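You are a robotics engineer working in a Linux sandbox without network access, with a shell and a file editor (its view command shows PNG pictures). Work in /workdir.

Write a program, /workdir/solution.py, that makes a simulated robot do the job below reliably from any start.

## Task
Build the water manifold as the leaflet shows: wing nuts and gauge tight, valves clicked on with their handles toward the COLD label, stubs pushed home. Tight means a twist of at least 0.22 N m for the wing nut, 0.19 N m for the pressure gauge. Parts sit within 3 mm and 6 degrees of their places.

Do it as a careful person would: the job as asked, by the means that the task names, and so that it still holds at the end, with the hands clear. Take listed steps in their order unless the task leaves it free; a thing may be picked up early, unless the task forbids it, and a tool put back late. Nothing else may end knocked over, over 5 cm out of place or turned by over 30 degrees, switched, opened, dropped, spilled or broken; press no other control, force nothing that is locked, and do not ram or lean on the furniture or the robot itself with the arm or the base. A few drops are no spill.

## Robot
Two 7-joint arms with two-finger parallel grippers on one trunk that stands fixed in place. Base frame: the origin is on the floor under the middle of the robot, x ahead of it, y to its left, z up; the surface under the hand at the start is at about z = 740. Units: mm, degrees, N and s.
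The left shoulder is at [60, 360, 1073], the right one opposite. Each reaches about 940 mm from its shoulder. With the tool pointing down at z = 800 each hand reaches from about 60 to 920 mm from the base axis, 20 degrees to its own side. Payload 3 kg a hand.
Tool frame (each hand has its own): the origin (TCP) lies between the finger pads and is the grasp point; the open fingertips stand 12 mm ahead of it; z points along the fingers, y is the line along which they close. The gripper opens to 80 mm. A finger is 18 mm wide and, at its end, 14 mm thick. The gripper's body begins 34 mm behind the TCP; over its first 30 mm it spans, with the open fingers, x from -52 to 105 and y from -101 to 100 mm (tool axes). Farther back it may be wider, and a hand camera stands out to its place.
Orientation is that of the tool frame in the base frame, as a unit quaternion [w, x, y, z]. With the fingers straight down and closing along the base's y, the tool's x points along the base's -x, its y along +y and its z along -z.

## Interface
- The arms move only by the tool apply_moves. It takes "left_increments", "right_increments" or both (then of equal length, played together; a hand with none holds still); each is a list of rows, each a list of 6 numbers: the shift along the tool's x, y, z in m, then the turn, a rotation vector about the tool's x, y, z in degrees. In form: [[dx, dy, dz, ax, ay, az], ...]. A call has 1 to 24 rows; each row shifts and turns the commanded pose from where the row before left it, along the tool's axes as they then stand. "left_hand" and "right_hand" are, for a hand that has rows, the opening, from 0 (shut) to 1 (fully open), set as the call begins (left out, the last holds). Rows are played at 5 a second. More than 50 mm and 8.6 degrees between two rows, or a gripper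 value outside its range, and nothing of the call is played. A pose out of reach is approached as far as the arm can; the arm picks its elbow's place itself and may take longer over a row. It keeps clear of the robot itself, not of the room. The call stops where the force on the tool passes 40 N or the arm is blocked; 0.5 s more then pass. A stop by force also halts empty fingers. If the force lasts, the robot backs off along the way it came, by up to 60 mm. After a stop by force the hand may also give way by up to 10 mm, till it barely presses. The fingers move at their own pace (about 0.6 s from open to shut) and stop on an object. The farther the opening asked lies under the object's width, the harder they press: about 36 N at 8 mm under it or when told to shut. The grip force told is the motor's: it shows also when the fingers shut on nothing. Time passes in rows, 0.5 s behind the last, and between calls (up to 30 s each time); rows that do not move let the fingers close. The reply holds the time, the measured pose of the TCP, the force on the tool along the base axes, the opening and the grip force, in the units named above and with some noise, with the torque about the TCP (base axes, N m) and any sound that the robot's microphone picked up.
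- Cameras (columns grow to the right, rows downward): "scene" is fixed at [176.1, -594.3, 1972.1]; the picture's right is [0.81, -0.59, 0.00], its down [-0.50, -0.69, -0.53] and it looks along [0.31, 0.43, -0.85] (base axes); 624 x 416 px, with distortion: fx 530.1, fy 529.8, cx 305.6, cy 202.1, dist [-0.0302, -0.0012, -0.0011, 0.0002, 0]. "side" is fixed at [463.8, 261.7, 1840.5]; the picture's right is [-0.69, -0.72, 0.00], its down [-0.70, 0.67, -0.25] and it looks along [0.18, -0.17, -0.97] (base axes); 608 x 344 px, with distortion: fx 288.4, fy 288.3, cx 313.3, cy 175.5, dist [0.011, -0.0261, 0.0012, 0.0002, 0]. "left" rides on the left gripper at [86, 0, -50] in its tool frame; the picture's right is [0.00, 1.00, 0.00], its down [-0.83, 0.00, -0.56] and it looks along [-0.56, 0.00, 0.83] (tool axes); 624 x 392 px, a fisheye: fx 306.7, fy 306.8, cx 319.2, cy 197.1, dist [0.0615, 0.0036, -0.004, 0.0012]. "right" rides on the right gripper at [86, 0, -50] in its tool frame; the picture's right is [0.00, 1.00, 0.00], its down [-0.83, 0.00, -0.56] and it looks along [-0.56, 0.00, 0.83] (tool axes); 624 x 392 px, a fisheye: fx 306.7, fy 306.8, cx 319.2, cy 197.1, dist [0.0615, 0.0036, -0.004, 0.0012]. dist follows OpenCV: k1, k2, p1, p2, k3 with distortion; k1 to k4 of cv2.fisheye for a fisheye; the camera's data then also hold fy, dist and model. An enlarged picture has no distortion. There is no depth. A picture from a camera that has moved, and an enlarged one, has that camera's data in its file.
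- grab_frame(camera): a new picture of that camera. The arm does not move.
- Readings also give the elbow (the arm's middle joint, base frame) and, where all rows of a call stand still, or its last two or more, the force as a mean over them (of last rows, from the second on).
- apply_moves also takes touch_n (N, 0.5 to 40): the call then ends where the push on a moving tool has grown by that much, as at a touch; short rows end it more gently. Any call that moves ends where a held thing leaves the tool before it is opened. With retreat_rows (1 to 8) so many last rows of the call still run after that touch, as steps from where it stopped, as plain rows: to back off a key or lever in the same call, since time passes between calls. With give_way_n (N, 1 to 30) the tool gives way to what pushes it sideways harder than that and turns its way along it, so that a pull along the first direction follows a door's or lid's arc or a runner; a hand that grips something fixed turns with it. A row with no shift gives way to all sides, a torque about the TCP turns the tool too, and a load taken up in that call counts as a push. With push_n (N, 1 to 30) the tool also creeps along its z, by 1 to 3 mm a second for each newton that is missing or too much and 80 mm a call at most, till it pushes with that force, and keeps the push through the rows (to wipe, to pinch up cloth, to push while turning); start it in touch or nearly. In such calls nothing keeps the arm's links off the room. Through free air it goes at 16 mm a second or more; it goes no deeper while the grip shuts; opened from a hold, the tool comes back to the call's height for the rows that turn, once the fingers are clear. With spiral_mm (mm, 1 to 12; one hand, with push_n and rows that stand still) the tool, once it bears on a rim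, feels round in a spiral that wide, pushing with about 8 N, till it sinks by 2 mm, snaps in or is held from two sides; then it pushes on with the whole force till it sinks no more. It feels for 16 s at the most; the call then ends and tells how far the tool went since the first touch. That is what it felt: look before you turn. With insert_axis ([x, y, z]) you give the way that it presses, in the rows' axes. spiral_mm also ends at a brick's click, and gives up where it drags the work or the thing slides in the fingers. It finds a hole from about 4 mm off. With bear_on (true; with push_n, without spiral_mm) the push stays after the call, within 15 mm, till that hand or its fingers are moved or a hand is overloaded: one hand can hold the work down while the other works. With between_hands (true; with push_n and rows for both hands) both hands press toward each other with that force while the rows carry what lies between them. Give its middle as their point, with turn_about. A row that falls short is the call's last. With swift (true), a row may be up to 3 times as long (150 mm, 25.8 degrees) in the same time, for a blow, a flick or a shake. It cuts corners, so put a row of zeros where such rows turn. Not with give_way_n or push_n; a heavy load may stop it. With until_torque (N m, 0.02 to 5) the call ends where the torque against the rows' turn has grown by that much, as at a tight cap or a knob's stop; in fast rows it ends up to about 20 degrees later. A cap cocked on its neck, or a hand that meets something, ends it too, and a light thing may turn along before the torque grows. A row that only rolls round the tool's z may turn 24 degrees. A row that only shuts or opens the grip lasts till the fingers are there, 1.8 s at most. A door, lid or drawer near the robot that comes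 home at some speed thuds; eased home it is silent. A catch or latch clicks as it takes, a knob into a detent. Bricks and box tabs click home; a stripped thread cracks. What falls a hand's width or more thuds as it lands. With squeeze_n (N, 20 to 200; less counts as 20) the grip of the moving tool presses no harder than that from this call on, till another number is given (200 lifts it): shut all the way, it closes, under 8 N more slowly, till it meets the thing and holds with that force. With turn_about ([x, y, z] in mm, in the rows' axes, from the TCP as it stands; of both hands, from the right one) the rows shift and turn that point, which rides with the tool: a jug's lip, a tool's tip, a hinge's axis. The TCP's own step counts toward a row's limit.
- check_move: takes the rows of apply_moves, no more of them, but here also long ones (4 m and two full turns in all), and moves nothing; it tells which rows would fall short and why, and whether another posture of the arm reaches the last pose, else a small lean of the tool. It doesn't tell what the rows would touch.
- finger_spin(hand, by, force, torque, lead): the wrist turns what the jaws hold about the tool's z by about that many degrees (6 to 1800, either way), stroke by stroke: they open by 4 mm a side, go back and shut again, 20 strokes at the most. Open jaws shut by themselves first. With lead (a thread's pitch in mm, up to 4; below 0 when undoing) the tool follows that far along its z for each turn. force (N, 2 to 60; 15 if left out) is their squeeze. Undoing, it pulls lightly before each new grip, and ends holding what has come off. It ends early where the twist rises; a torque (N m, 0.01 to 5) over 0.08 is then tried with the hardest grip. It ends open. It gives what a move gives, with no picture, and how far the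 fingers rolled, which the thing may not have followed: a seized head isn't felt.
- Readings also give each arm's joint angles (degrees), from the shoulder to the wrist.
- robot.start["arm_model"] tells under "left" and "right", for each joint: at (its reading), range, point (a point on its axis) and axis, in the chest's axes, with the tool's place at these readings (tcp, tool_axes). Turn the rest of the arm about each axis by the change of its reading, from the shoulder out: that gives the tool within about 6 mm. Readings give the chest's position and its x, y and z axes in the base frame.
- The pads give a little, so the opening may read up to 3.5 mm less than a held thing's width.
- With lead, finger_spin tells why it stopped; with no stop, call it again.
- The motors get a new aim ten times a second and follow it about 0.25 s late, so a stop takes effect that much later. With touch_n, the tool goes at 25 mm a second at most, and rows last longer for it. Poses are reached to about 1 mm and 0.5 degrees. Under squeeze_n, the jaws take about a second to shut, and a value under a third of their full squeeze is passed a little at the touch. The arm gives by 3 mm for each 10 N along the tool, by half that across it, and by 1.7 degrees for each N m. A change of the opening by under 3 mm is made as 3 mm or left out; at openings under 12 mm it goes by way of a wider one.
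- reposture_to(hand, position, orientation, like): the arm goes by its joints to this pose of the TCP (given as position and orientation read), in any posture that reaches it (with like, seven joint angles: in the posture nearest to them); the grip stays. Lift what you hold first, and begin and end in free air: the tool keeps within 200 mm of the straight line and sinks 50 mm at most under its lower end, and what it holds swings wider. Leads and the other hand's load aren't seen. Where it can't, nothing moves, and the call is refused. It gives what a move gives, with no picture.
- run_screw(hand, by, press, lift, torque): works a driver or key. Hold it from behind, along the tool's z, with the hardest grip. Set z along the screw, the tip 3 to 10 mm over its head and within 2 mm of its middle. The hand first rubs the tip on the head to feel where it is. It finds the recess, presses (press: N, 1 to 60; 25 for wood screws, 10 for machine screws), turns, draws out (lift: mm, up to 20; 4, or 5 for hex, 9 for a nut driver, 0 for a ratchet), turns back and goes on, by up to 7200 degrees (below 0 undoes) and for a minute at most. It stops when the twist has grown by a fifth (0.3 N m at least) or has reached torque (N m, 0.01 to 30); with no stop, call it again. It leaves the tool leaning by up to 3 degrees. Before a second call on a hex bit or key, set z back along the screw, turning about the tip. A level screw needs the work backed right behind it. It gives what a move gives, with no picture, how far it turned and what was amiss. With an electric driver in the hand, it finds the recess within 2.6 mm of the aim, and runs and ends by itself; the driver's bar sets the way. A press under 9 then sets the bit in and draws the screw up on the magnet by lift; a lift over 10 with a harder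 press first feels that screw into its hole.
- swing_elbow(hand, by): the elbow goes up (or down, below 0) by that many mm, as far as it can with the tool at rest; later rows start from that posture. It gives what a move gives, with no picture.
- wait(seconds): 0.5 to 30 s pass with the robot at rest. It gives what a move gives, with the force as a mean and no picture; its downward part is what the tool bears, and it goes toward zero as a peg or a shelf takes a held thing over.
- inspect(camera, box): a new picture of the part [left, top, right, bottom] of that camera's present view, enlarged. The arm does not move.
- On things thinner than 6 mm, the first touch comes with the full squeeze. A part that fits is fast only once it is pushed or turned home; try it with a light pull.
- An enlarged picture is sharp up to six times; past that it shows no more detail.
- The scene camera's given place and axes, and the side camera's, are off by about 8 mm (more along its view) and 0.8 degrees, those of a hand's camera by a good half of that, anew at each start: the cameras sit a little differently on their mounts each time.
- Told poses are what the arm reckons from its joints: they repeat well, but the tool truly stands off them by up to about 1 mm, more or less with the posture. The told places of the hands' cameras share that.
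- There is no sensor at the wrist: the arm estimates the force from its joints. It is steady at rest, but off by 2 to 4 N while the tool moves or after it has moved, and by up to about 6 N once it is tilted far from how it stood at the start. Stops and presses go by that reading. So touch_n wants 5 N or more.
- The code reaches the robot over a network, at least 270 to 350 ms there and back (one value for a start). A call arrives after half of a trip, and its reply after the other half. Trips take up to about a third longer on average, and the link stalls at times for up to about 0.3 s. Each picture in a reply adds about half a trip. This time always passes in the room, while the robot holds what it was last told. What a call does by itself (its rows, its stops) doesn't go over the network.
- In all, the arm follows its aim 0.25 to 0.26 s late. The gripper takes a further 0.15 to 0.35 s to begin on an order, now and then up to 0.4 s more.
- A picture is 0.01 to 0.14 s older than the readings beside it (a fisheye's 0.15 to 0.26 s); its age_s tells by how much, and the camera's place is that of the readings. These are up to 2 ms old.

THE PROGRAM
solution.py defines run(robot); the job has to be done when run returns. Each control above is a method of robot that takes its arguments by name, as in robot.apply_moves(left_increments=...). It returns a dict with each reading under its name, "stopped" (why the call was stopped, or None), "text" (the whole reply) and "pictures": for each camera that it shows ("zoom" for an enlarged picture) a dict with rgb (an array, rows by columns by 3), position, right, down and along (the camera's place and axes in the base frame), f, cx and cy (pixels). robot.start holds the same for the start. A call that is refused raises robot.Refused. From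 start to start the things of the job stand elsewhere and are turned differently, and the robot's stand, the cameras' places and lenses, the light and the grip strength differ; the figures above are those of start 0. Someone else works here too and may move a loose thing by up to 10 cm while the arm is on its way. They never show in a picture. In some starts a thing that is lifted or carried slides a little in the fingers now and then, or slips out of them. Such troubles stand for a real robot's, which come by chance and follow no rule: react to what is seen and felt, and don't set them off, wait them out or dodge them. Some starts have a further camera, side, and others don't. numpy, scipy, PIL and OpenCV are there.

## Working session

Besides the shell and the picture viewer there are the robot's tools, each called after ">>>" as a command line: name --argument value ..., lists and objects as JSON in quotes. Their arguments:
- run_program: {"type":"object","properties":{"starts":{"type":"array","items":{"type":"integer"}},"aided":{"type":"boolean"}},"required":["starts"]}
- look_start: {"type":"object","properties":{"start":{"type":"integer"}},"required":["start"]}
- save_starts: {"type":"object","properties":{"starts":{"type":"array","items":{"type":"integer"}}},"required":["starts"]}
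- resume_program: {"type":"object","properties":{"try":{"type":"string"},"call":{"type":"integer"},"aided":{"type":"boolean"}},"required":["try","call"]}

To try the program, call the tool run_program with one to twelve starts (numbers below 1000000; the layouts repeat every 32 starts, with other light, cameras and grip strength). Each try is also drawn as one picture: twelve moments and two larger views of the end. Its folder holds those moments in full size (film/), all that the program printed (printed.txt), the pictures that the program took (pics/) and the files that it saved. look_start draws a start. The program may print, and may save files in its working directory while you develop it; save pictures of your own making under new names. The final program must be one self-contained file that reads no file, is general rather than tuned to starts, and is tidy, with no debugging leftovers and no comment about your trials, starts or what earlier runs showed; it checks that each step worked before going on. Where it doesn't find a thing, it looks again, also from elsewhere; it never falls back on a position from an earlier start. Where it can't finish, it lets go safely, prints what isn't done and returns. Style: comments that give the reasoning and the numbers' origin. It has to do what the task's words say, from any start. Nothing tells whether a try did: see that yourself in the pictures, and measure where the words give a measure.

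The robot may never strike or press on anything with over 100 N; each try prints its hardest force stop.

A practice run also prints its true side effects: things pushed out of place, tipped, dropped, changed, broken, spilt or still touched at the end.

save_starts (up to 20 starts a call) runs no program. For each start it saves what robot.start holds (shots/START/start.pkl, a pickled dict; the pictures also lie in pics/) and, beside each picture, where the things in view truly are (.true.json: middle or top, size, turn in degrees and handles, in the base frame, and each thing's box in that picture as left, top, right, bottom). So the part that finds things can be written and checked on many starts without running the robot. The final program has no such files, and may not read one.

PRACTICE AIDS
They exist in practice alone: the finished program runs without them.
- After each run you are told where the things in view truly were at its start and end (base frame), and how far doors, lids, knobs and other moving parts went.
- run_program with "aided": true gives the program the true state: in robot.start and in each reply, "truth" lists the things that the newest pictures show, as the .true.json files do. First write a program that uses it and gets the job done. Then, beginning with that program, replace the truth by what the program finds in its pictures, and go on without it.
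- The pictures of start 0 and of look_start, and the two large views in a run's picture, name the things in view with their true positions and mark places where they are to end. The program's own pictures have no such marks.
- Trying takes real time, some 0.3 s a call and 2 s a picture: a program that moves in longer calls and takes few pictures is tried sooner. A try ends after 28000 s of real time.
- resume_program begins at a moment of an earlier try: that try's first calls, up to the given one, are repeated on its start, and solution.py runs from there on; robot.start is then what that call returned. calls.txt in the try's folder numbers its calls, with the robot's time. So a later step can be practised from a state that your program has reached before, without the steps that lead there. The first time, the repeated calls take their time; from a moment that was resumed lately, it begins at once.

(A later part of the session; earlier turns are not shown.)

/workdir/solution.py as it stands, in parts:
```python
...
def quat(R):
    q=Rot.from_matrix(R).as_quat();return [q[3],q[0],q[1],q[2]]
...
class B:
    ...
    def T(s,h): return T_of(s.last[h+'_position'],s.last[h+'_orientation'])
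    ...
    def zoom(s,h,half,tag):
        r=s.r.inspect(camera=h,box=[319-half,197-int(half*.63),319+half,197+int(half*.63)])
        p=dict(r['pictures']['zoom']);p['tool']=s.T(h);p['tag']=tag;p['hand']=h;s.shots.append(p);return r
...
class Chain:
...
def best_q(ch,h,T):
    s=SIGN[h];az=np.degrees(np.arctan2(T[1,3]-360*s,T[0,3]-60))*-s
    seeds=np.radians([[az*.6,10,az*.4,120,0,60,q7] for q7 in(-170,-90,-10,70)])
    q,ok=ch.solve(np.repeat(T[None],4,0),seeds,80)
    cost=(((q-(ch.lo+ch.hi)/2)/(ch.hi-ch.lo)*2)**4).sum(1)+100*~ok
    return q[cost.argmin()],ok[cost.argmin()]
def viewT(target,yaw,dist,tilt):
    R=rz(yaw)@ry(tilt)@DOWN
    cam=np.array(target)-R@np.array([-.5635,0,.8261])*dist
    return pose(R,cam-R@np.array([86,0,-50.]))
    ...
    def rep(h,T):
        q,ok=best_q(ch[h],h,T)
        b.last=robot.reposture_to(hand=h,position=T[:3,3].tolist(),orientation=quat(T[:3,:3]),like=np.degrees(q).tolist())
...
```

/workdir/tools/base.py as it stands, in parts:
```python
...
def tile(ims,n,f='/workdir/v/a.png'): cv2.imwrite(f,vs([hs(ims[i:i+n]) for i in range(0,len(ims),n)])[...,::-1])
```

```bash
cd /workdir && cat src/c_parts.py src/d_vision.py src/kin.py
```

```text
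def board_pieces(T=18,F=22,px0=102,px1=148,py=71.5,wx0=104,wx1=140,gap=14.7,wo=21,wt=17,wh=34,wc=29,sx0=140.7,sxt=143,sx1=147,sh=30,sc=27,sy=14,sr=4.8,stud=122,lane=42,top=71,lx=25,ly0=70,ly1=84):
    pieces=[(box(170,85,(0,T)),WOOD),(box(lx,(-ly1,-ly0),(T,T+.3)),BLUE),(box(lx,(ly0,ly1),(T,T+.3)),RED)]
    for end in(1,-1):
        flip=np.array([end,1,1])
        pieces.append((box((px0,px1),py,(T,F))*flip,BLACK))
        pieces.append((lathe((sr,F),(sr,top-1),(sr-1,top))+[end*stud,0,0],UNSURE))
        for y in(lane,-lane):
            pieces.append(((prism('y',(-sy,sy),(sx0,F),(sx0,sc),(sxt,sh),(sx1,sh),(sx1,F))+[0,y,0])*flip,BLACK))
            for side in(1,-1):
                wall=prism('x',(wx0,wx1),(gap,F),(gap,wc),(wt,wh),(wo,wh),(wo,F))
                pieces.append(((wall*[1,side,1]+[0,y,0])*flip,BLACK))
    return pieces
def manifold_pieces(colour,ports,e=140,b=104,w=14,bw=13.5,ch=1.5,pr=6,pt=42,pc=1,hx=148,hr=11,ir=8,it=164,sw=4.5):
    along=turn('y',90)
    pieces=[(box((b,e),w,(0,28)),colour),(box((-e,-b),w,(0,28)),colour),
        (prism('x',(-b,b),(bw,14-bw+ch),(bw,14+bw-ch),(bw-ch,14+bw),(-bw+ch,14+bw),(-bw,14+bw-ch),(-bw,14-bw+ch),(-bw+ch,14-bw),(bw-ch,14-bw)),GREY),
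        (box(b,bw+.3,(14-sw,14+sw)),colour),
        (apply(along,lathe((hr,e),(hr,hx),sides=6))+[0,0,14],BRASS),(apply(along,lathe((ir,hx),(ir,it-1),(ir-1,it)))+[0,0,14],BRASS)]
    return pieces+[(lathe((pr,27),(pr,pt-pc),(pr-pc,pt))+[x,0,0],BRASS) for x in ports]
def valve_pieces(colour,r0=11,r1=12,rb=12.5,z0=14,zb=24,z1=35,L=56,hz0=11,hz1=37,hy0=17.5,hy1=23,hx=4,sr=3,sz=24,b0=6.3,b1=8.3):
    stem=apply(turn('x',90),lathe((sr,10),(sr,hy0),sides=16))+[0,0,sz]
    return [(lathe((r0,0),(r0,zb)),BRASS),(lathe((r0,z0),(rb-.4,(z0+zb)/2),(rb,zb),(rb-.4,(zb+z1)/2),(r0,z1)),BRASS),(lathe((r1,z1),(r1,L)),BRASS),(stem,BRASS),
        (box(hx,(-hy1,-hy0),(hz0,hz1)),colour),(lathe((b0,-.25),(b0,0)),UNSURE),(lathe((b1,L),(b1,L+.25)),UNSURE)]
def nut_pieces(r=8.5,h=10,t=2,x0=8,z0=2,xa=11,za=2,x1=22,z1=14,top=22,x2=14,z2=10,b=4.2):
    wing=prism('y',(-t,t),(x0,z0),(xa,za),(x1,z1),(x1,top),(x2,top),(x0,z2))
    return [(lathe((r,0),(r,h)),GREY),(wing,GREY),(wing*[-1,1,1],GREY),(lathe((b,-.25),(b,0)),UNSURE),(lathe((b,h),(b,h+.25)),UNSURE)]
def strap_pieces(w=12,l=61,top=16,u=10,leg=57,b=5.5):
    return [(box(l,w,(u,top)),GREY),(box((leg,l),w,(0,u)),GREY),(box((-l,-leg),w,(0,u)),GREY),(lathe((b,top),(b,top+.25)),UNSURE)]
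def gauge_pieces(r=10,z0=18,hr=11.5,z1=32,R=25,c=3,H=54,D=23,b=6.3):
    return [(lathe((r,0),(r,z0)),BRASS),(lathe((r,z0),(r,z1)),BRASS),(lathe((R-c,z1),(R,z1+c),(R,H)),BLACK),(lathe((D,H),(D,H+.3)),GREY),(lathe((b,-.25),(b,0)),UNSURE)]
def stub_pieces(colour,r=8,c=1,b=5.5):
    return [(lathe((r-c,0),(r,c),(r,90-c),(r-c,90)),colour),(lathe((b,90),(b,90.25)),UNSURE),(lathe((b,-.25),(b,0)),UNSURE)]
# ---------------------------------------------------------------------------------------------
# Seeing: a coarse search by colour, then a fit of the shape's edges to the pictures
# ---------------------------------------------------------------------------------------------

# The hand camera's nominal place in the tool frame.
CAMERA = pose(np.transpose([[0, 1, 0], [-0.827, 0, -0.5622], [-0.5622, 0, 0.827]]), [86.3, 0, -51])


def tints(rgb):
    """Red over green, green over blue and brightness, as logarithms: light only adds to them."""
    logs = np.log(cv2.GaussianBlur(rgb.astype(np.float32), (0, 0), 0.8) + 8)
    return logs[..., 0] - logs[..., 1], logs[..., 1] - logs[..., 2], logs.mean(2)


def sample(image, uv):
    uv = uv.astype(np.float32)
    return cv2.remap(image, uv[..., 0], uv[..., 1], cv2.INTER_LINEAR)


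class View:
    """One enlarged picture of a hand camera; these have no distortion."""

    def __init__(self, picture, arm):
        self.arm = arm
        self.told = pose(np.transpose([picture['right'], picture['down'], picture['along']]),
                         picture['position'])
        self.f, self.centre = picture['f'], np.array([picture['cx'], picture['cy']])
        self.slack = np.zeros(3)        # how far the arm truly stood off its told pose
        self.rgb = picture['rgb']
        smooth = cv2.GaussianBlur(self.rgb.astype(np.float32), (0, 0), 0.9)
        self.slopes = [cv2.Sobel(smooth, -1, *d) / 8 for d in ((1, 0), (0, 1))]
        self.free = np.zeros(self.rgb.shape[:2], np.float32)
        self.free[3:-3, 3:-3] = 1
        for corners in finger_corners(arm.opening):
            self.paint(self.free, apply(self.camera @ inv(arm.mount) @ inv(CAMERA), corners), 0)
        self.maps = self._classify()

    @property
    def camera(self):
        return shift(*self.slack) @ self.told @ self.arm.mount

    def _classify(self):
        """How much each pixel looks like each colour. The bench's wood is the reference, which
        takes out the camera's cast and exposure; the ramps lie midway between the colours."""
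        red, yellow, light = tints(self.rgb)
        if self.arm.wood is None:
            self.arm.wood = np.median(red[self.free > 0]), np.median(yellow[self.free > 0])
        red, yellow = red - self.arm.wood[0], yellow - self.arm.wood[1]
        woody = (np.abs(red) < 0.07) & (np.abs(yellow) < 0.12) & (light > 4.2)
        light = light - (np.median(light[woody]) if woody.sum() > 2000 else 5.05)
        maps = np.zeros((8,) + light.shape, np.float32)
        maps[RED] = ramp(red, 0.3, 0.55)
        maps[BLUE] = ramp(-yellow, 0.33, 0.5) * ramp(-red, 0.1, 0.25)
        maps[BRASS] = ramp(yellow + 0.55 * np.maximum(light, -1.1), 0.15, 0.4) * (1 - maps[RED])
        plain = 1 - maps[[RED, BLUE, BRASS]].max(0)
        maps[BLACK] = ramp(-light - 0.7 * np.maximum(yellow, -0.2), 0.55, 0.85) * plain
        maps[BLACK] *= 1 - ramp(yellow + 0.5 * light, -0.35, -0.15)
        maps[GREY] = ramp(-red - yellow, 0.13, 0.28) * plain * (1 - maps[BLACK])
        maps[WOOD] = plain * (1 - maps[BLACK]) * (1 - maps[GREY])
        # Wood on wood shows only by a seam of shadow.
        steep = np.hypot(*[np.abs(s).mean(2) for s in self.slopes])
        pure = cv2.erode(plain * (1 - maps[GREY]), np.ones((5, 5)))
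        maps[SEAM] = cv2.GaussianBlur(cv2.dilate(ramp(steep, 3, 10) * pure, np.ones((3, 3))), (0, 0), 1)
        return maps

    def project(self, points):
        local = apply(inv(self.camera), points)
        depth = np.maximum(local[..., 2], 1)
        return self.f * local[..., :2] / depth[..., None] + self.centre, depth

    def paint(self, image, corners, value, grow=0):
        uv = np.clip(self.project(corners)[0], -9000, 9000).round().astype(np.int32)
        rim = cv2.convexHull(uv)
        cv2.fillConvexPoly(image, rim, value)
        if grow:
            cv2.polylines(image, [rim], True, value, 2 * grow + 1)

    def shows(self, point, radius=0):
        uv, depth = self.project(point)
        margin = radius * self.f / depth
        return depth > 30 and (uv > -margin).all() and (uv < self.rgb.shape[1::-1] + margin).all()


def in_the_way(thing, others, eye):
    """The other things whose outline may overlap this one's."""
    line = thing.middle - eye
    spread = lambda t: np.degrees(np.arcsin(min(1, t.shape.radius / norm(t.middle - eye))))
    return [o for o in others if o is not thing
            and angle(o.middle - eye, line) < spread(o) + spread(thing)]


class EdgeSearch:
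    """The edges of the picture that lie across a thing's outline, within reach mm of it."""

    def __init__(self, thing, view, others, reach):
        shape, camera = thing.shape, view.camera
        eye = camera[:3, 3]
        seen, rim = shape.outline(apply(inv(thing.T), eye))
        points = apply(thing.T, shape.edge[seen])
        uv, depth = view.project(points)
        keep = sample(view.free, uv[None])[0] > 0.99 if len(seen) else np.zeros(0, bool)
        for other in in_the_way(thing, others, eye):
            into = inv(other.T)
            keep[keep] = ~other.shape.hides(apply(into, points[keep]), apply(into, eye), 0.3)
        self.count = keep.sum()
        if not self.count:
            return
        seen, rim, points, uv, depth = seen[keep], rim[keep], points[keep], uv[keep], depth[keep]
        R = thing.T[:3, :3]
        along = view.project(points + shape.tangent[seen] @ R.T)[0] - uv
        across = unit(along)[:, ::-1] * [1, -1]
        outward = view.project(points + (shape.side_a + shape.side_b)[seen] @ R.T)[0] - uv
        across *= np.where((outward * across).sum(1) < 0, -1, 1)[:, None]
        self.scale = view.f / np.median(depth)
        # Each sample counts by the length of edge that it stands for.
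        self.weight = np.minimum(norm(along) * shape.length[seen] / 4, 1.5)
        self.points = points
        # The shift of an edge in the picture for a shift of its point in the room.
        self.rate = np.c_[across * view.f, -((uv - view.centre) * across).sum(1)] / depth[:, None]
        self.rate = self.rate @ camera[:3, :3].T

        self.span = int(max(reach * self.scale, 3)) + 2
        steps = np.arange(-self.span, self.span + 1)
        line = uv[:, None] + steps[:, None] * across[:, None]
        gx, gy = (sample(s, line) for s in view.slopes)
        nx, ny = across.T[:, :, None, None]
        steep = norm(gx * nx + gy * ny)
        left, mid, right = steep[:, :-2], steep[:, 1:-1], steep[:, 2:]
        strength = np.maximum(mid - norm(gx * ny - gy * nx)[:, 1:-1] - 1, 0)
        strength *= (mid >= left) & (mid > right) & (sample(view.free, line)[:, 1:-1] > 0.99)
        self.where = steps[1:-1] + 0.5 * (left - right) / np.minimum(left - 2 * mid + right, -1e-6)
        self.merit = strength / (strength + 5)
        self.strong = strength / (strength + 1.5)
        # On a rim the true edge has the piece's own colour inside and another outside.
        colours = shape.edge_colour[seen]
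        for colour in set(colours[rim]) - {WOOD, UNSURE}:
            rows = rim & (colours == colour)
            out = 2 * across[rows, None]
            inner, outer = (sample(view.maps[colour], line[rows, 1:-1] + s) for s in (-out, out))
            self.merit[rows] *= 0.35 + 0.65 * ramp(inner - outer, 0, 0.5)

    def match(self, moved, width):
        """For each sample, once moved by so many pixels: its edge, and how much to trust it."""
        trust = self.merit / (1 + ((self.where - moved[:, None]) / width) ** 2) ** 2
        best = trust.argmax(1)
        rows = np.arange(len(best))
        return self.where[rows, best], trust[rows, best] * self.weight

    def support(self):
        """How much of the outline lies on an edge, and how much outline there is."""
        near = np.exp(-(self.where / (0.9 + 0.25 * self.scale)) ** 2)
        return ((self.strong * near).max(1) * self.weight).sum(), self.weight.sum()


def fit(things, views, others=(), reaches=(5, 2.5, 1.2), slack=0.5, calibrate=False):
    """Moves the things till their outlines lie on the edges in all views (Gauss-Newton).

    A thing's give says how far it may leave its pose. Each view may be off by slack mm, the arm's
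    own error; with calibrate, the cameras' mounts are found as well."""
    arms = list(dict.fromkeys(view.arm for view in views)) if calibrate else []
    first = [thing.T for thing in things]
    slacks, mounts = 6 * len(things), 6 * len(things) + 3 * len(views)
    prior = np.concatenate([thing.give for thing in things] + [np.full(3 * len(views), slack)]
                           + [[5, 5, 5, 0.01, 0.01, 0.01]] * len(arms)) ** -2.0
    for reach in reaches:
        searches = []
        for (i, thing), (j, view) in itertools.product(enumerate(things), enumerate(views)):
            if not view.shows(thing.middle, thing.shape.radius):
                continue
            s = EdgeSearch(thing, view, [*things, *others], reach)
            if s.count:
                index = [6 * i + np.arange(6), slacks + 3 * j + np.arange(3)]
                J = [s.rate, np.cross(s.points - thing.T[:3, 3], s.rate), -s.rate]
                if calibrate:
                    index.append(mounts + 6 * arms.index(view.arm) + np.arange(6))
                    lever = np.cross(s.points - view.camera[:3, 3], s.rate)
                    J += [-s.rate @ view.told[:3, :3], -lever @ view.told[:3, :3]]
                searches.append((s, np.concatenate(index), np.hstack(J)))
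        drift = np.concatenate([offset(T, thing.T) for T, thing in zip(first, things)]
                               + [view.slack for view in views]
                               + [offset(np.eye(4), arm.mount) for arm in arms])
        step = np.zeros(len(prior))
        for narrowing in (0.8, 0.8, 0.55, 0.55, 0.35, 0.35):
            H, g = np.diag(prior), -prior * drift
            for s, index, J in searches:
                width = max(narrowing * reach * s.scale, 1.3)
                target, trust = s.match(J @ step[index], width)
                # Neighbouring samples share their errors, so each counts as 1.5 px uncertain.
                weighted = J.T * trust / max(1.5, width / 2) ** 2
                H[np.ix_(index, index)] += weighted @ J
                g[index] += weighted @ target
            step = np.linalg.solve(H, g)
        for i, thing in enumerate(things):
            thing.T = nudge(thing.T, step[6 * i:6 * i + 6])
        for j, view in enumerate(views):
            view.slack = view.slack + step[slacks + 3 * j:slacks + 3 * j + 3]
        for k, arm in enumerate(arms):
            arm.mount = nudge(arm.mount, step[mounts + 6 * k:mounts + 6 * k + 6])


def edge_score(thing, views, others=()):
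    """The share of the thing's visible outline that lies on edges in the pictures."""
    total = np.array([0, 10.0])
    for view in views:
        if view.shows(thing.middle, thing.shape.radius):
            s = EdgeSearch(thing, view, others, 0.5)
            total += s.support() if s.count else 0
    return total[0] / total[1]


class Chain:
    """Forward and inverse kinematics of one arm, for many postures at once."""

    def __init__(self, start, hand):
        model = start['arm_model'][hand]
        chest = pose(np.array(start['chest axes'], float).T, start['chest position'])
        self.at = np.radians(model['at'])
        self.lo, self.hi = np.radians(model['range']).T
        self.point = apply(chest, np.array(model['point'], float))
        self.axis = unit(np.array(model['axis'], float) @ chest[:3, :3].T)
        axes = Rot.from_matrix(np.array(model['tool_axes'], float).T).as_matrix()
        self.tool = chest @ pose(axes, model['tcp'])
        self.cross = np.array([np.cross(np.eye(3), a) for a in self.axis])

    def forward(self, q):
        """Tool poses, and each joint's point and axis, for the postures q (n x 7)."""
        R, p = np.tile(np.eye(3), (len(q), 1, 1)), np.zeros((len(q), 3))
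        points, axes = [], []
        for k, cross in enumerate(self.cross):
            points.append(p + R @ self.point[k])
            axes.append(R @ self.axis[k])
            a = (q[:, k] - self.at[k])[:, None, None]
            R = R @ (np.eye(3) + np.sin(a) * cross + (1 - np.cos(a)) * (cross @ cross))
            p = points[-1] - R @ self.point[k]
        return pose(R, p) @ self.tool, np.stack(points, 1), np.stack(axes, 1)

    def solve(self, goals, q, rounds=40, margin=0.12):
        """Damped least squares from the postures q; tells also which goals were reached."""
        q = np.array(np.broadcast_to(q, (len(goals), 7)), float)
        for _ in range(rounds + 1):
            T, points, axes = self.forward(q)
            turn = Rot.from_matrix(goals[:, :3, :3] @ T[:, :3, :3].transpose(0, 2, 1)).as_rotvec()
            error = np.hstack([(goals[:, :3, 3] - T[:, :3, 3]) / 300, turn])
            miss = np.linalg.norm(error, axis=1)
            if miss.max() < 1e-3:
                break
            J = np.concatenate([np.cross(axes, T[:, None, :3, 3] - points) / 300, axes], 2)
            # A joint near its limit is made stiff, so that the others take over.
            free = np.clip(np.minimum(q - self.lo, self.hi - q) / 0.5 - margin, 0.1, 1)[:, :, None]
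            A = J.transpose(0, 2, 1) @ (free * J) + 2e-3 * np.eye(6)
            step = (free * J @ np.linalg.solve(A, error[:, :, None]))[:, :, 0]
            step /= np.maximum(1, np.abs(step).max(1, keepdims=True) / 0.4)
            q = np.clip(q + step, self.lo + margin, self.hi - margin)
        return q, miss < 3e-3
```

```bash
cd /workdir && cat src/x0.py src/geo.py src/x1.py; tail -60 solution.py; cat tools/base.py tools/fitshape.py
```

```text
import numpy as np, cv2, pickle, time
from scipy.spatial.transform import Rotation as Rot
np.set_printoptions(precision=2,suppress=True,linewidth=160)
def T_of(p,q):
    T=np.eye(4);T[:3,:3]=Rot.from_quat([q[1],q[2],q[3],q[0]]).as_matrix();T[:3,3]=p;return T
def quat(R):
    q=Rot.from_matrix(R).as_quat();return [q[3],q[0],q[1],q[2]]
def rz(a): return Rot.from_euler('z',a,degrees=True).as_matrix()
def ry(a): return Rot.from_euler('y',a,degrees=True).as_matrix()
def rx(a): return Rot.from_euler('x',a,degrees=True).as_matrix()
DOWN=np.diag([-1.,1,-1])
def pose(R,p):
    T=np.eye(4);T[:3,:3]=R;T[:3,3]=p;return T
class B:
    def __init__(s,robot): s.r=robot;s.last=robot.start;s.shots=[]
    def T(s,h): return T_of(s.last[h+'_position'],s.last[h+'_orientation'])
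    def go(s,h,T,step=45,deg=8,**kw):
        A=s.T(h);d=T[:3,3]-A[:3,3];w=Rot.from_matrix(A[:3,:3].T@T[:3,:3]).as_rotvec()
        n=max(1,int(np.ceil(max(np.linalg.norm(d)/step,np.degrees(np.linalg.norm(w))/deg))))
        rows=[];R=A[:3,:3]
        for i in range(n):
            rows.append([*(R.T@d/n/1000),*np.degrees(w/n)]);R=R@Rot.from_rotvec(w/n).as_matrix()
        for i in range(0,n,24):
            t=time.time();s.last=s.r.apply_moves(**{h+'_increments':[[float(v) for v in r] for r in rows[i:i+24]]},**kw)
        E=np.linalg.inv(T)@s.T(h)
        print('go',h,n,'err',E[:3,3],np.degrees(Rot.from_matrix(E[:3,:3]).as_rotvec()),s.last['stopped'],list(s.last.get('pictures',{})),'t',s.last['t'],'%.1f'%(time.time()-t),s.last[h+'_joint angles'])
    def view(s,h,target,yaw,dist,tilt=0):
        R=rz(yaw)@ry(tilt)@DOWN
        cam=np.array(target)-R@np.array([-.5635,0,.8261])*dist
        s.go(h,pose(R,cam-R@np.array([86,0,-50.])))
    def zoom(s,h,half,tag):
        r=s.r.inspect(camera=h,box=[319-half,197-int(half*.63),319+half,197+int(half*.63)])
        p=dict(r['pictures']['zoom']);p['tool']=s.T(h);p['tag']=tag;p['hand']=h;s.shots.append(p);return r
    def full(s,h,tag):
        r=s.r.grab_frame(camera=h)
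        p=dict(r['pictures'][h]);p['tool']=s.T(h);p['tag']=tag;p['hand']=h;s.shots.append(p);return r
import numpy as np, cv2, pickle, time
from scipy.spatial.transform import Rotation as Rot
def pose(R=np.eye(3), p=(0, 0, 0)):
    R, p = np.asarray(R, float), np.asarray(p, float)
    T = np.zeros(np.broadcast_shapes(R.shape[:-2], p.shape[:-1]) + (4, 4))
    T[..., :3, :3], T[..., :3, 3], T[..., 3, 3] = R, p, 1
    return T
def apply(T, points):
    return points @ np.swapaxes(T[..., :3, :3], -1, -2) + T[..., None, :3, 3] if np.ndim(points) > 1 else T[..., :3, :3] @ points + T[..., :3, 3]
def unit(v):
    return v / np.maximum(np.linalg.norm(v, axis=-1, keepdims=True), 1e-12)
SIGN={'left':1,'right':-1}
def best_q(ch,h,T):
    s=SIGN[h];az=np.degrees(np.arctan2(T[1,3]-360*s,T[0,3]-60))*-s
    seeds=np.radians([[az*.6,10,az*.4,120,0,60,q7] for q7 in(-170,-90,-10,70)])
    q,ok=ch.solve(np.repeat(T[None],4,0),seeds,80)
    cost=(((q-(ch.lo+ch.hi)/2)/(ch.hi-ch.lo)*2)**4).sum(1)+100*~ok
    return q[cost.argmin()],ok[cost.argmin()]
def viewT(target,yaw,dist,tilt):
    R=rz(yaw)@ry(tilt)@DOWN
    cam=np.array(target)-R@np.array([-.5635,0,.8261])*dist
    return pose(R,cam-R@np.array([86,0,-50.]))
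SURVEY=[(500,480,0,30),(640,330,70,8),(780,170,0,14),(520,130,-80,14),(740,450,-170,16)]

    def forward(self, q):
        """Tool poses, and each joint's point and axis, for the postures q (n x 7)."""
        R, p = np.tile(np.eye(3), (len(q), 1, 1)), np.zeros((len(q), 3))
        points, axes = [], []
        for k, cross in enumerate(self.cross):
            points.append(p + R @ self.point[k])
            axes.append(R @ self.axis[k])
            a = (q[:, k] - self.at[k])[:, None, None]
            R = R @ (np.eye(3) + np.sin(a) * cross + (1 - np.cos(a)) * (cross @ cross))
            p = points[-1] - R @ self.point[k]
        return pose(R, p) @ self.tool, np.stack(points, 1), np.stack(axes, 1)

    def solve(self, goals, q, rounds=40, margin=0.12):
        """Damped least squares from the postures q; tells also which goals were reached."""
        q = np.array(np.broadcast_to(q, (len(goals), 7)), float)
        for _ in range(rounds + 1):
            T, points, axes = self.forward(q)
            turn = Rot.from_matrix(goals[:, :3, :3] @ T[:, :3, :3].transpose(0, 2, 1)).as_rotvec()
            error = np.hstack([(goals[:, :3, 3] - T[:, :3, 3]) / 300, turn])
            miss = np.linalg.norm(error, axis=1)
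            if miss.max() < 1e-3:
                break
            J = np.concatenate([np.cross(axes, T[:, None, :3, 3] - points) / 300, axes], 2)
            # A joint near its limit is made stiff, so that the others take over.
            free = np.clip(np.minimum(q - self.lo, self.hi - q) / 0.5 - margin, 0.1, 1)[:, :, None]
            A = J.transpose(0, 2, 1) @ (free * J) + 2e-3 * np.eye(6)
            step = (free * J @ np.linalg.solve(A, error[:, :, None]))[:, :, 0]
            step /= np.maximum(1, np.abs(step).max(1, keepdims=True) / 0.4)
            q = np.clip(q + step, self.lo + margin, self.hi - margin)
        return q, miss < 3e-3
SIGN={'left':1,'right':-1}
def best_q(ch,h,T):
    s=SIGN[h];az=np.degrees(np.arctan2(T[1,3]-360*s,T[0,3]-60))*-s
    seeds=np.radians([[az*.6,10,az*.4,120,0,60,q7] for q7 in(-170,-90,-10,70)])
    q,ok=ch.solve(np.repeat(T[None],4,0),seeds,80)
    cost=(((q-(ch.lo+ch.hi)/2)/(ch.hi-ch.lo)*2)**4).sum(1)+100*~ok
    return q[cost.argmin()],ok[cost.argmin()]
def viewT(target,yaw,dist,tilt):
    R=rz(yaw)@ry(tilt)@DOWN
    cam=np.array(target)-R@np.array([-.5635,0,.8261])*dist
    return pose(R,cam-R@np.array([86,0,-50.]))
SURVEY=[(500,480,0,30),(640,330,70,8),(780,170,0,14),(520,130,-80,14),(740,450,-170,16)]
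def run(robot):
    b=B(robot); ch={h:Chain(robot.start,h) for h in('left','right')}
    def rep(h,T):
        q,ok=best_q(ch[h],h,T)
        b.last=robot.reposture_to(hand=h,position=T[:3,3].tolist(),orientation=quat(T[:3,:3]),like=np.degrees(q).tolist())
    def v(h,t,yaw,tilt,dist,half,tag):
        rep(h,viewT(t,yaw,dist,tilt)); b.zoom(h,half,tag)
    rep('right',pose(DOWN,[350,-520,1050]))
    for yaw,tilt in[(0,30),(0,-25),(70,-10),(-150,0)]: v('left',[803,380,768],yaw,tilt,260,56,'gauge')
    for yaw,tilt in[(0,30),(0,-20),(-80,-10)]: v('left',[670,190,775],yaw,tilt,270,95,'cradle')
    for yaw,tilt in[(0,30),(0,-15)]: v('left',[543,150,765],yaw,tilt,270,95,'man')
    rep('left',pose(DOWN,[350,520,1050]))
    for yaw,tilt in[(0,30),(0,-20),(80,-15),(-80,0)]: v('right',[678,-58,775],yaw,tilt,270,95,'cradle')
    for yaw,tilt in[(0,30),(0,-15)]: v('right',[543,-30,765],yaw,tilt,270,95,'man')
    for yaw,tilt in[(0,30),(-15,-25),(70,-20),(150,0)]: v('right',[710,-346,750],yaw,tilt,270,80,'strap')
    for yaw,tilt in[(0,30),(20,-20)]: v('right',[837,-261,790],yaw,tilt,330,125,'stub')
    pickle.dump(b.shots,open('shots.pkl','wb'))
import pickle,json,glob,time,sys
for f in('a_geo','b_shape','c_parts','d_vision'): exec(open(f'/workdir/src/{f}.py').read())
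np.set_printoptions(precision=2,suppress=True,linewidth=170)
def finger_corners(opening):
    h=opening/2
    return [c*[1,s,1] for s in(1,-1) for c in(box(10,(h-1.5,h+15),(-6,13)),box(11.5,(h+2,h+28),(-36,-6)))]
class A:
    def __init__(s,n): s.name=n;s.mount=np.eye(4);s.wood=None;s.opening=80
class Th:
    def __init__(s,shape,T,give=(10,10,10,.3,.3,.3)): s.shape=shape;s.T=T;s.give=np.array(give,float)
    @property
    def middle(s): return apply(s.T,s.shape.middle)
def draw(view,things,scale=1,others=(),crop=None):
    im=cv2.resize(view.rgb,None,fx=scale,fy=scale,interpolation=cv2.INTER_CUBIC);eye=view.camera[:3,3]
    for t in things:
        if not view.shows(t.middle,t.shape.radius): continue
        s=EdgeSearch(t,view,list(things)+list(others),1)
        if not s.count: continue
        for u in (view.project(s.points)[0]+.5)*scale-.5: cv2.circle(im,tuple((u*16).round().astype(int)),int(10),(0,255,0),-1,cv2.LINE_AA,4)
    return im
def hs(ims):
    h=max(i.shape[0] for i in ims);return np.hstack([np.pad(i,((0,h-i.shape[0]),(0,3),(0,0))) for i in ims])
def vs(ims):
    w=max(i.shape[1] for i in ims);return np.vstack([np.pad(i,((0,3),(0,w-i.shape[1]),(0,0))) for i in ims])
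def tile(ims,n,f='/workdir/v/a.png'): cv2.imwrite(f,vs([hs(ims[i:i+n]) for i in range(0,len(ims),n)])[...,::-1])
exec(open('/workdir/tools/base.py').read())
import inspect as _i
class PShape:
    def __init__(s,build,params,free,spacing): s.build=build;s.p=dict(params);s.free=free;s.spacing=spacing;s.make()
    def make(s):
        pieces=s.build(**s.p);s.shape=Shape(pieces,s.spacing);C=s.shape.corners;P=[];I=[];base=0
        for hull in s.shape.hulls:
            N=hull.equations[:,:3]
            for i,nb in enumerate(hull.neighbors):
                for k,j in enumerate(nb):
                    if j>i and N[i]@N[j]<.9999:
                        ia,ib=np.delete(hull.simplices[i],k)+base;n=int(np.ceil(norm(C[ib]-C[ia])/s.spacing))
                        for t in(np.arange(n)+.5)/n: P.append(C[ia]+t*(C[ib]-C[ia]));I.append((ia,ib,t))
            base+=len(hull.points)
        s.tree=cKDTree(P);I=np.array(I);D=[]
        for k in s.free:
            d=(np.vstack([c for c,_ in s.build(**{**s.p,k:s.p[k]+.01})])-C)/.01
            D.append(d[I[:,0].astype(int)]*(1-I[:,2:])+d[I[:,1].astype(int)]*I[:,2:])
        s.D=np.array(D).reshape(len(s.free),len(I),3)
def defaults(f): return {k:v.default for k,v in _i.signature(f).parameters.items() if v.default is not _i._empty}
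def fitp(groups,reaches,params,sig=1.5,calibrate=True):
    """groups: list of (things, views); things have .ps; params: shared dict name->value by (family,name)"""
    things=[t for g in groups for t in g[0]];views=[v for g in groups for v in g[1]];arms=list(dict.fromkeys(v.arm for v in views))
    keys=list(dict.fromkeys((t.ps.family,k) for t in things for k in t.ps.free))
    first=[t.T for t in things];sl=6*len(things);mo=sl+3*len(views);pa=mo+6*len(arms)
    prior=np.concatenate([t.give for t in things]+[np.full(3*len(views),.5)]+[[5,5,5,.01,.01,.01]]*len(arms)+[np.full(len(keys),sig)])**-2.
    for reach in reaches:
        SS=[]
        for ths,vs_ in groups:
            for t in ths:
                for v in vs_:
                    if not v.shows(t.middle,t.shape.radius): continue
                    s=EdgeSearch(t,v,ths,reach)
                    if not s.count: continue
                    idx=[6*things.index(t)+np.arange(6),sl+3*views.index(v)+np.arange(3),mo+6*arms.index(v.arm)+np.arange(6),np.array([pa+keys.index((t.ps.family,k)) for k in t.ps.free],int)]
                    m=t.ps.tree.query(apply(inv(t.T),s.points))[1]
                    J=[s.rate,np.cross(s.points-t.T[:3,3],s.rate),-s.rate,-s.rate@v.told[:3,:3],-np.cross(s.points-v.camera[:3,3],s.rate)@v.told[:3,:3],np.einsum('knd,nd->nk',t.ps.D[:,m],s.rate@t.T[:3,:3])]
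                    SS.append((s,np.concatenate(idx),np.hstack(J)))
        drift=np.concatenate([offset(T,t.T) for T,t in zip(first,things)]+[v.slack for v in views]+[offset(np.eye(4),a.mount) for a in arms]+[np.zeros(len(keys))])
        step=np.zeros(len(prior))
        for nar in(.8,.8,.55,.55,.35,.35):
            H,g=np.diag(prior),-prior*drift
            for s,idx,J in SS:
                w=max(nar*reach*s.scale,1.3);tg,tr=s.match(J@step[idx],w);W=J.T*tr/max(1.5,w/2)**2
                H[np.ix_(idx,idx)]+=W@J;g[idx]+=W@tg
            step=np.linalg.solve(H,g)
        for i,t in enumerate(things): t.T=nudge(t.T,step[6*i:6*i+6])
        for j,v in enumerate(views): v.slack=v.slack+step[sl+3*j:sl+3*j+3]
        for k,a in enumerate(arms): a.mount=nudge(a.mount,step[mo+6*k:mo+6*k+6])
        for ps in {id(t.ps):t.ps for t in things}.values():
            for k in ps.free: ps.p[k]+=step[pa+keys.index((ps.family,k))]
            ps.make()
        for t in things: t.shape=t.ps.shape
    sd=np.sqrt(np.diag(np.linalg.inv(H)))[pa:]
    for ps in {id(t.ps):t.ps for t in things}.values(): print(ps.family,', '.join('%s=%.2f%s'%(k,ps.p[k],'?' if sd[keys.index((ps.family,k))]>.25 else '') for k in ps.free))
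def PS(family,build,spacing,fixed=(),**over):
    p={**defaults(build),**over};s=PShape(build,p,[k for k in p if k not in fixed],spacing);s.family=family;return s
def PT(ps,T,give):
    t=Th(ps.shape,T,give);t.ps=ps;return t
```

```bash
cd /workdir && python - <<'E'
s=open('solution.py').read()
s=s.replace("""        q,ok=best_q(ch[h],h,T)
        b.last=robot.reposture_to(hand=h,position=T[:3,3].tolist(),orientation=quat(T[:3,:3]),like=np.degrees(q).tolist())
    def v(h,t,yaw,tilt,dist,half,tag):
        rep(h,viewT(t,yaw,dist,tilt)); b.zoom(h,half,tag)""","""        q,ok=best_q(ch[h],h,T)
        if not ok: print('no ik',T[:3,3]);return False
        try: b.last=robot.reposture_to(hand=h,position=T[:3,3].tolist(),orientation=quat(T[:3,:3]),like=np.degrees(q).tolist())
        except robot.Refused as e: print('refused',e,T[:3,3],np.degrees(q),b.last[h+'_joint angles']);return False
        return True
    def v(h,t,yaw,tilt,dist,half,tag):
        if rep(h,viewT(t,yaw,dist,tilt)): b.zoom(h,half,tag)""")
open('solution.py','w').write(s)
E
cat runs/008_start0/calls.txt; cat runs/008_start0/printed.txt | tail -5; cat shots/0/pics/*scene.true.json 2>/dev/null | head -c 3000; ls shots/0 shots/0/pics
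```

```text
1 1.9 s reposture_to
           ~~~~~~~~~~~~^^
Refused: it found no way there; nothing moved
{"time_s": 0.0, "things": [{"name": "manifold backboard", "centre": [674.0, 66.0, 775.0], "size": [340.0, 170.0, 71.0], "yaw": -88.0, "tilt": 0, "foot_top_z": [740.0, 811.0], "box": [250, 129, 346, 190]}, {"name": "cold manifold", "centre": [543.0, 60.0, 761.0], "size": [304.0, 28.0, 42.0], "yaw": -89.0, "tilt": 0, "foot_top_z": [740.0, 782.0], "box": [237, 164, 309, 248]}, {"name": "pipe stub", "centre": [791.0, -182.0, 793.0], "size": [16.0, 16.0, 90.0], "yaw": -60.0, "tilt": 0, "foot_top_z": [748.0, 838.0], "box": [399, 201, 410, 221]}, {"name": "pipe stub", "centre": [837.0, -261.0, 793.0], "size": [16.0, 16.0, 90.0], "yaw": -60.0, "tilt": 0, "foot_top_z": [748.0, 838.0], "box": [432, 213, 445, 233]}, {"name": "pipe stub", "centre": [860.0, -301.0, 793.0], "size": [16.0, 16.0, 90.0], "yaw": -60.0, "tilt": 0, "foot_top_z": [748.0, 838.0], "box": [450, 220, 463, 239]}, {"name": "hot manifold", "centre": [826.0, 18.0, 761.0], "size": [304.0, 28.0, 42.0], "yaw": -90.0, "tilt": 0, "foot_top_z": [740.0, 782.0], "box": [327, 126, 401, 203]}, {"name": "pipe stub", "centre": [814.0, -222.0, 793.0], "size": [16.0, 16.0, 90.0], "yaw": -60.0, "tilt": 0, "foot_top_z": [748.0, 838.0], "box": [415, 207, 427, 227]}, {"name": "pipe stub", "centre": [883.0, -341.0, 793.0], "size": [16.0, 16.0, 90.0], "yaw": -60.0, "tilt": 0, "foot_top_z": [748.0, 838.0], "box": [468, 226, 481, 245]}, {"name": "clamp strap", "centre": [710.0, -346.0, 748.0], "size": [24.0, 122.0, 16.0], "yaw": -15.0, "tilt": 0, "foot_top_z": [740.0, 756.0], "box": [405, 260, 438, 308]}, {"name": "clamp strap", "centre": [621.0, -190.0, 748.0], "size": [24.0, 122.0, 16.0], "yaw": 159.0, "tilt": 0, "foot_top_z": [740.0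, 756.0], "box": [350, 256, 366, 281]}, {"name": "shutoff valve", "centre": [516.0, 479.0, 756.0], "size": [25.0, 37.0, 56.0], "yaw": 155.0, "tilt": 106, "foot_top_z": [729.0, 783.0], "box": [181, 108, 195, 123]}, {"name": "shutoff valve", "centre": [595.0, 335.0, 760.0], "size": [25.0, 37.0, 56.0], "yaw": -38.0, "tilt": 92, "foot_top_z": [742.0, 779.0], "box": [228, 123, 241, 142]}, {"name": "shutoff valve", "centre": [587.0, 397.0, 761.0], "size": [25.0, 37.0, 56.0], "yaw": -108.0, "tilt": 91, "foot_top_z": [743.0, 778.0], "box": [210, 113, 228, 128]}, {"name": "shutoff valve", "centre": [819.0, 250.0, 751.0], "size": [25.0, 37.0, 56.0], "yaw": -90.0, "tilt": 92, "foot_top_z": [732.0, 769.0], "box": [301, 107, 321, 124]}, {"name": "shutoff valve", "centre": [516.0, 390.0, 751.0], "size": [25.0, 37.0, 56.0], "yaw": 115.0, "tilt": 92, "foot_top_z": [732.0, 769.0], "box": [194, 126, 212, 145]}, {"name": "wing nut", "centre": [516.0, -286.0, 749.0], "size": [44.0, 17.0, 22.0], "yaw": -37.0, "tilt": 90, "foot_top_z": [740.0, 757.0], "box": [336, 304, 355, 315]}]}shots/0:
pics
start.pkl

shots/0/pics:
000_left.json
000_left.png
000_left.true.json
000_right.json
000_right.png
000_right.true.json
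000_scene.json
000_scene.png
000_scene.true.json
000_side.json
000_side.png
000_side.true.json
```

View /workdir/start0/pics/000_side.png

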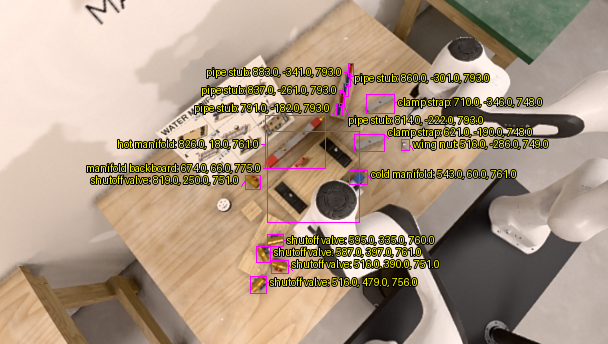

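>>> run_program --starts '[0]'

```text
start 0: the program ran to its end; ended at 81 s after 38 calls; force stops 0; side effects: none; picture: runs/009_start0/film.png
truly, at the start (base frame, mm): manifold backboard middle [674.0, 66.0, 775.0], turned -88.0 degrees; cold manifold middle [543.0, 60.0, 761.0], turned -89.0 degrees; pipe stub middle [791.0, -182.0, 793.0], turned -60.0 degrees; pipe stub middle [837.0, -261.0, 793.0], turned -60.0 degrees; pipe stub middle [860.0, -301.0, 793.0], turned -60.0 degrees; hot manifold middle [826.0, 18.0, 761.0], turned -90.0 degrees; pipe stub middle [814.0, -222.0, 793.0], turned -60.0 degrees; pipe stub middle [883.0, -341.0, 793.0], turned -60.0 degrees; clamp strap middle [710.0, -346.0, 748.0], turned -15.0 degrees; clamp strap middle [621.0, -190.0, 748.0], turned 159.0 degrees; shutoff valve middle [516.0, 479.0, 756.0], turned 155.0 degrees; shutoff valve middle [595.0, 335.0, 760.0], turned -38.0 degrees; shutoff valve middle [587.0, 397.0, 761.0], turned -108.0 degrees; shutoff valve middle [819.0, 250.0, 751.0], turned -90.0 degrees; shutoff valve middle [516.0, 390.0, 751.0], turned 115.0 degrees; wing nut middle [516.0, -286.0, 749.0], turned -37.0 degrees
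truly, at the end (base frame, mm): manifold backboard middle [674.0, 66.0, 775.0], turned -88.0 degrees; cold manifold middle [543.0, 60.0, 761.0], turned -89.0 degrees; pipe stub middle [791.0, -182.0, 793.0], turned -60.0 degrees; pipe stub middle [837.0, -261.0, 793.0], turned -60.0 degrees; pipe stub middle [860.0, -301.0, 793.0], turned -60.0 degrees; hot manifold middle [826.0, 18.0, 761.0], turned -90.0 degrees; pipe stub middle [814.0, -222.0, 793.0], turned -60.0 degrees; pipe stub middle [883.0, -341.0, 793.0], turned -60.0 degrees; clamp strap middle [710.0, -346.0, 748.0], turned -15.0 degrees; clamp strap middle [621.0, -190.0, 748.0], turned 159.0 degrees; shutoff valve middle [516.0, 479.0, 756.0], turned 155.0 degrees; shutoff valve middle [595.0, 335.0, 760.0], turned -38.0 degrees; shutoff valve middle [587.0, 397.0, 761.0], turned -108.0 degrees; shutoff valve middle [819.0, 250.0, 751.0], turned -90.0 degrees; shutoff valve middle [516.0, 390.0, 751.0], turned 115.0 degrees; wing nut middle [516.0, -286.0, 749.0], turned -37.0 degrees
no ik [832.99 380.   940.96]
no ik [707.24 -58.   957.94]
no ik [ 861.74 -261.   1032.77]
```

```bash
cd /workdir && python - <<'E'
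exec(open('tools/base.py').read())
S=pickle.load(open('runs/009_start0/shots.pkl','rb'))
print([(i,s['tag']) for i,s in enumerate(S)])
tile([cv2.resize(s['rgb'],None,fx=.75,fy=.75,interpolation=cv2.INTER_AREA) for s in S if s['tag'] in('gauge','strap','stub')],4)
tile([cv2.resize(s['rgb'],None,fx=.75,fy=.75,interpolation=cv2.INTER_AREA) for s in S if s['tag'] in('cradle','man')],4,'v/b.png')
E
```

```text
[(0, 'gauge'), (1, 'gauge'), (2, 'gauge'), (3, 'cradle'), (4, 'cradle'), (5, 'cradle'), (6, 'man'), (7, 'man'), (8, 'cradle'), (9, 'cradle'), (10, 'cradle'), (11, 'man'), (12, 'man'), (13, 'strap'), (14, 'strap'), (15, 'strap'), (16, 'strap'), (17, 'stub')]
```

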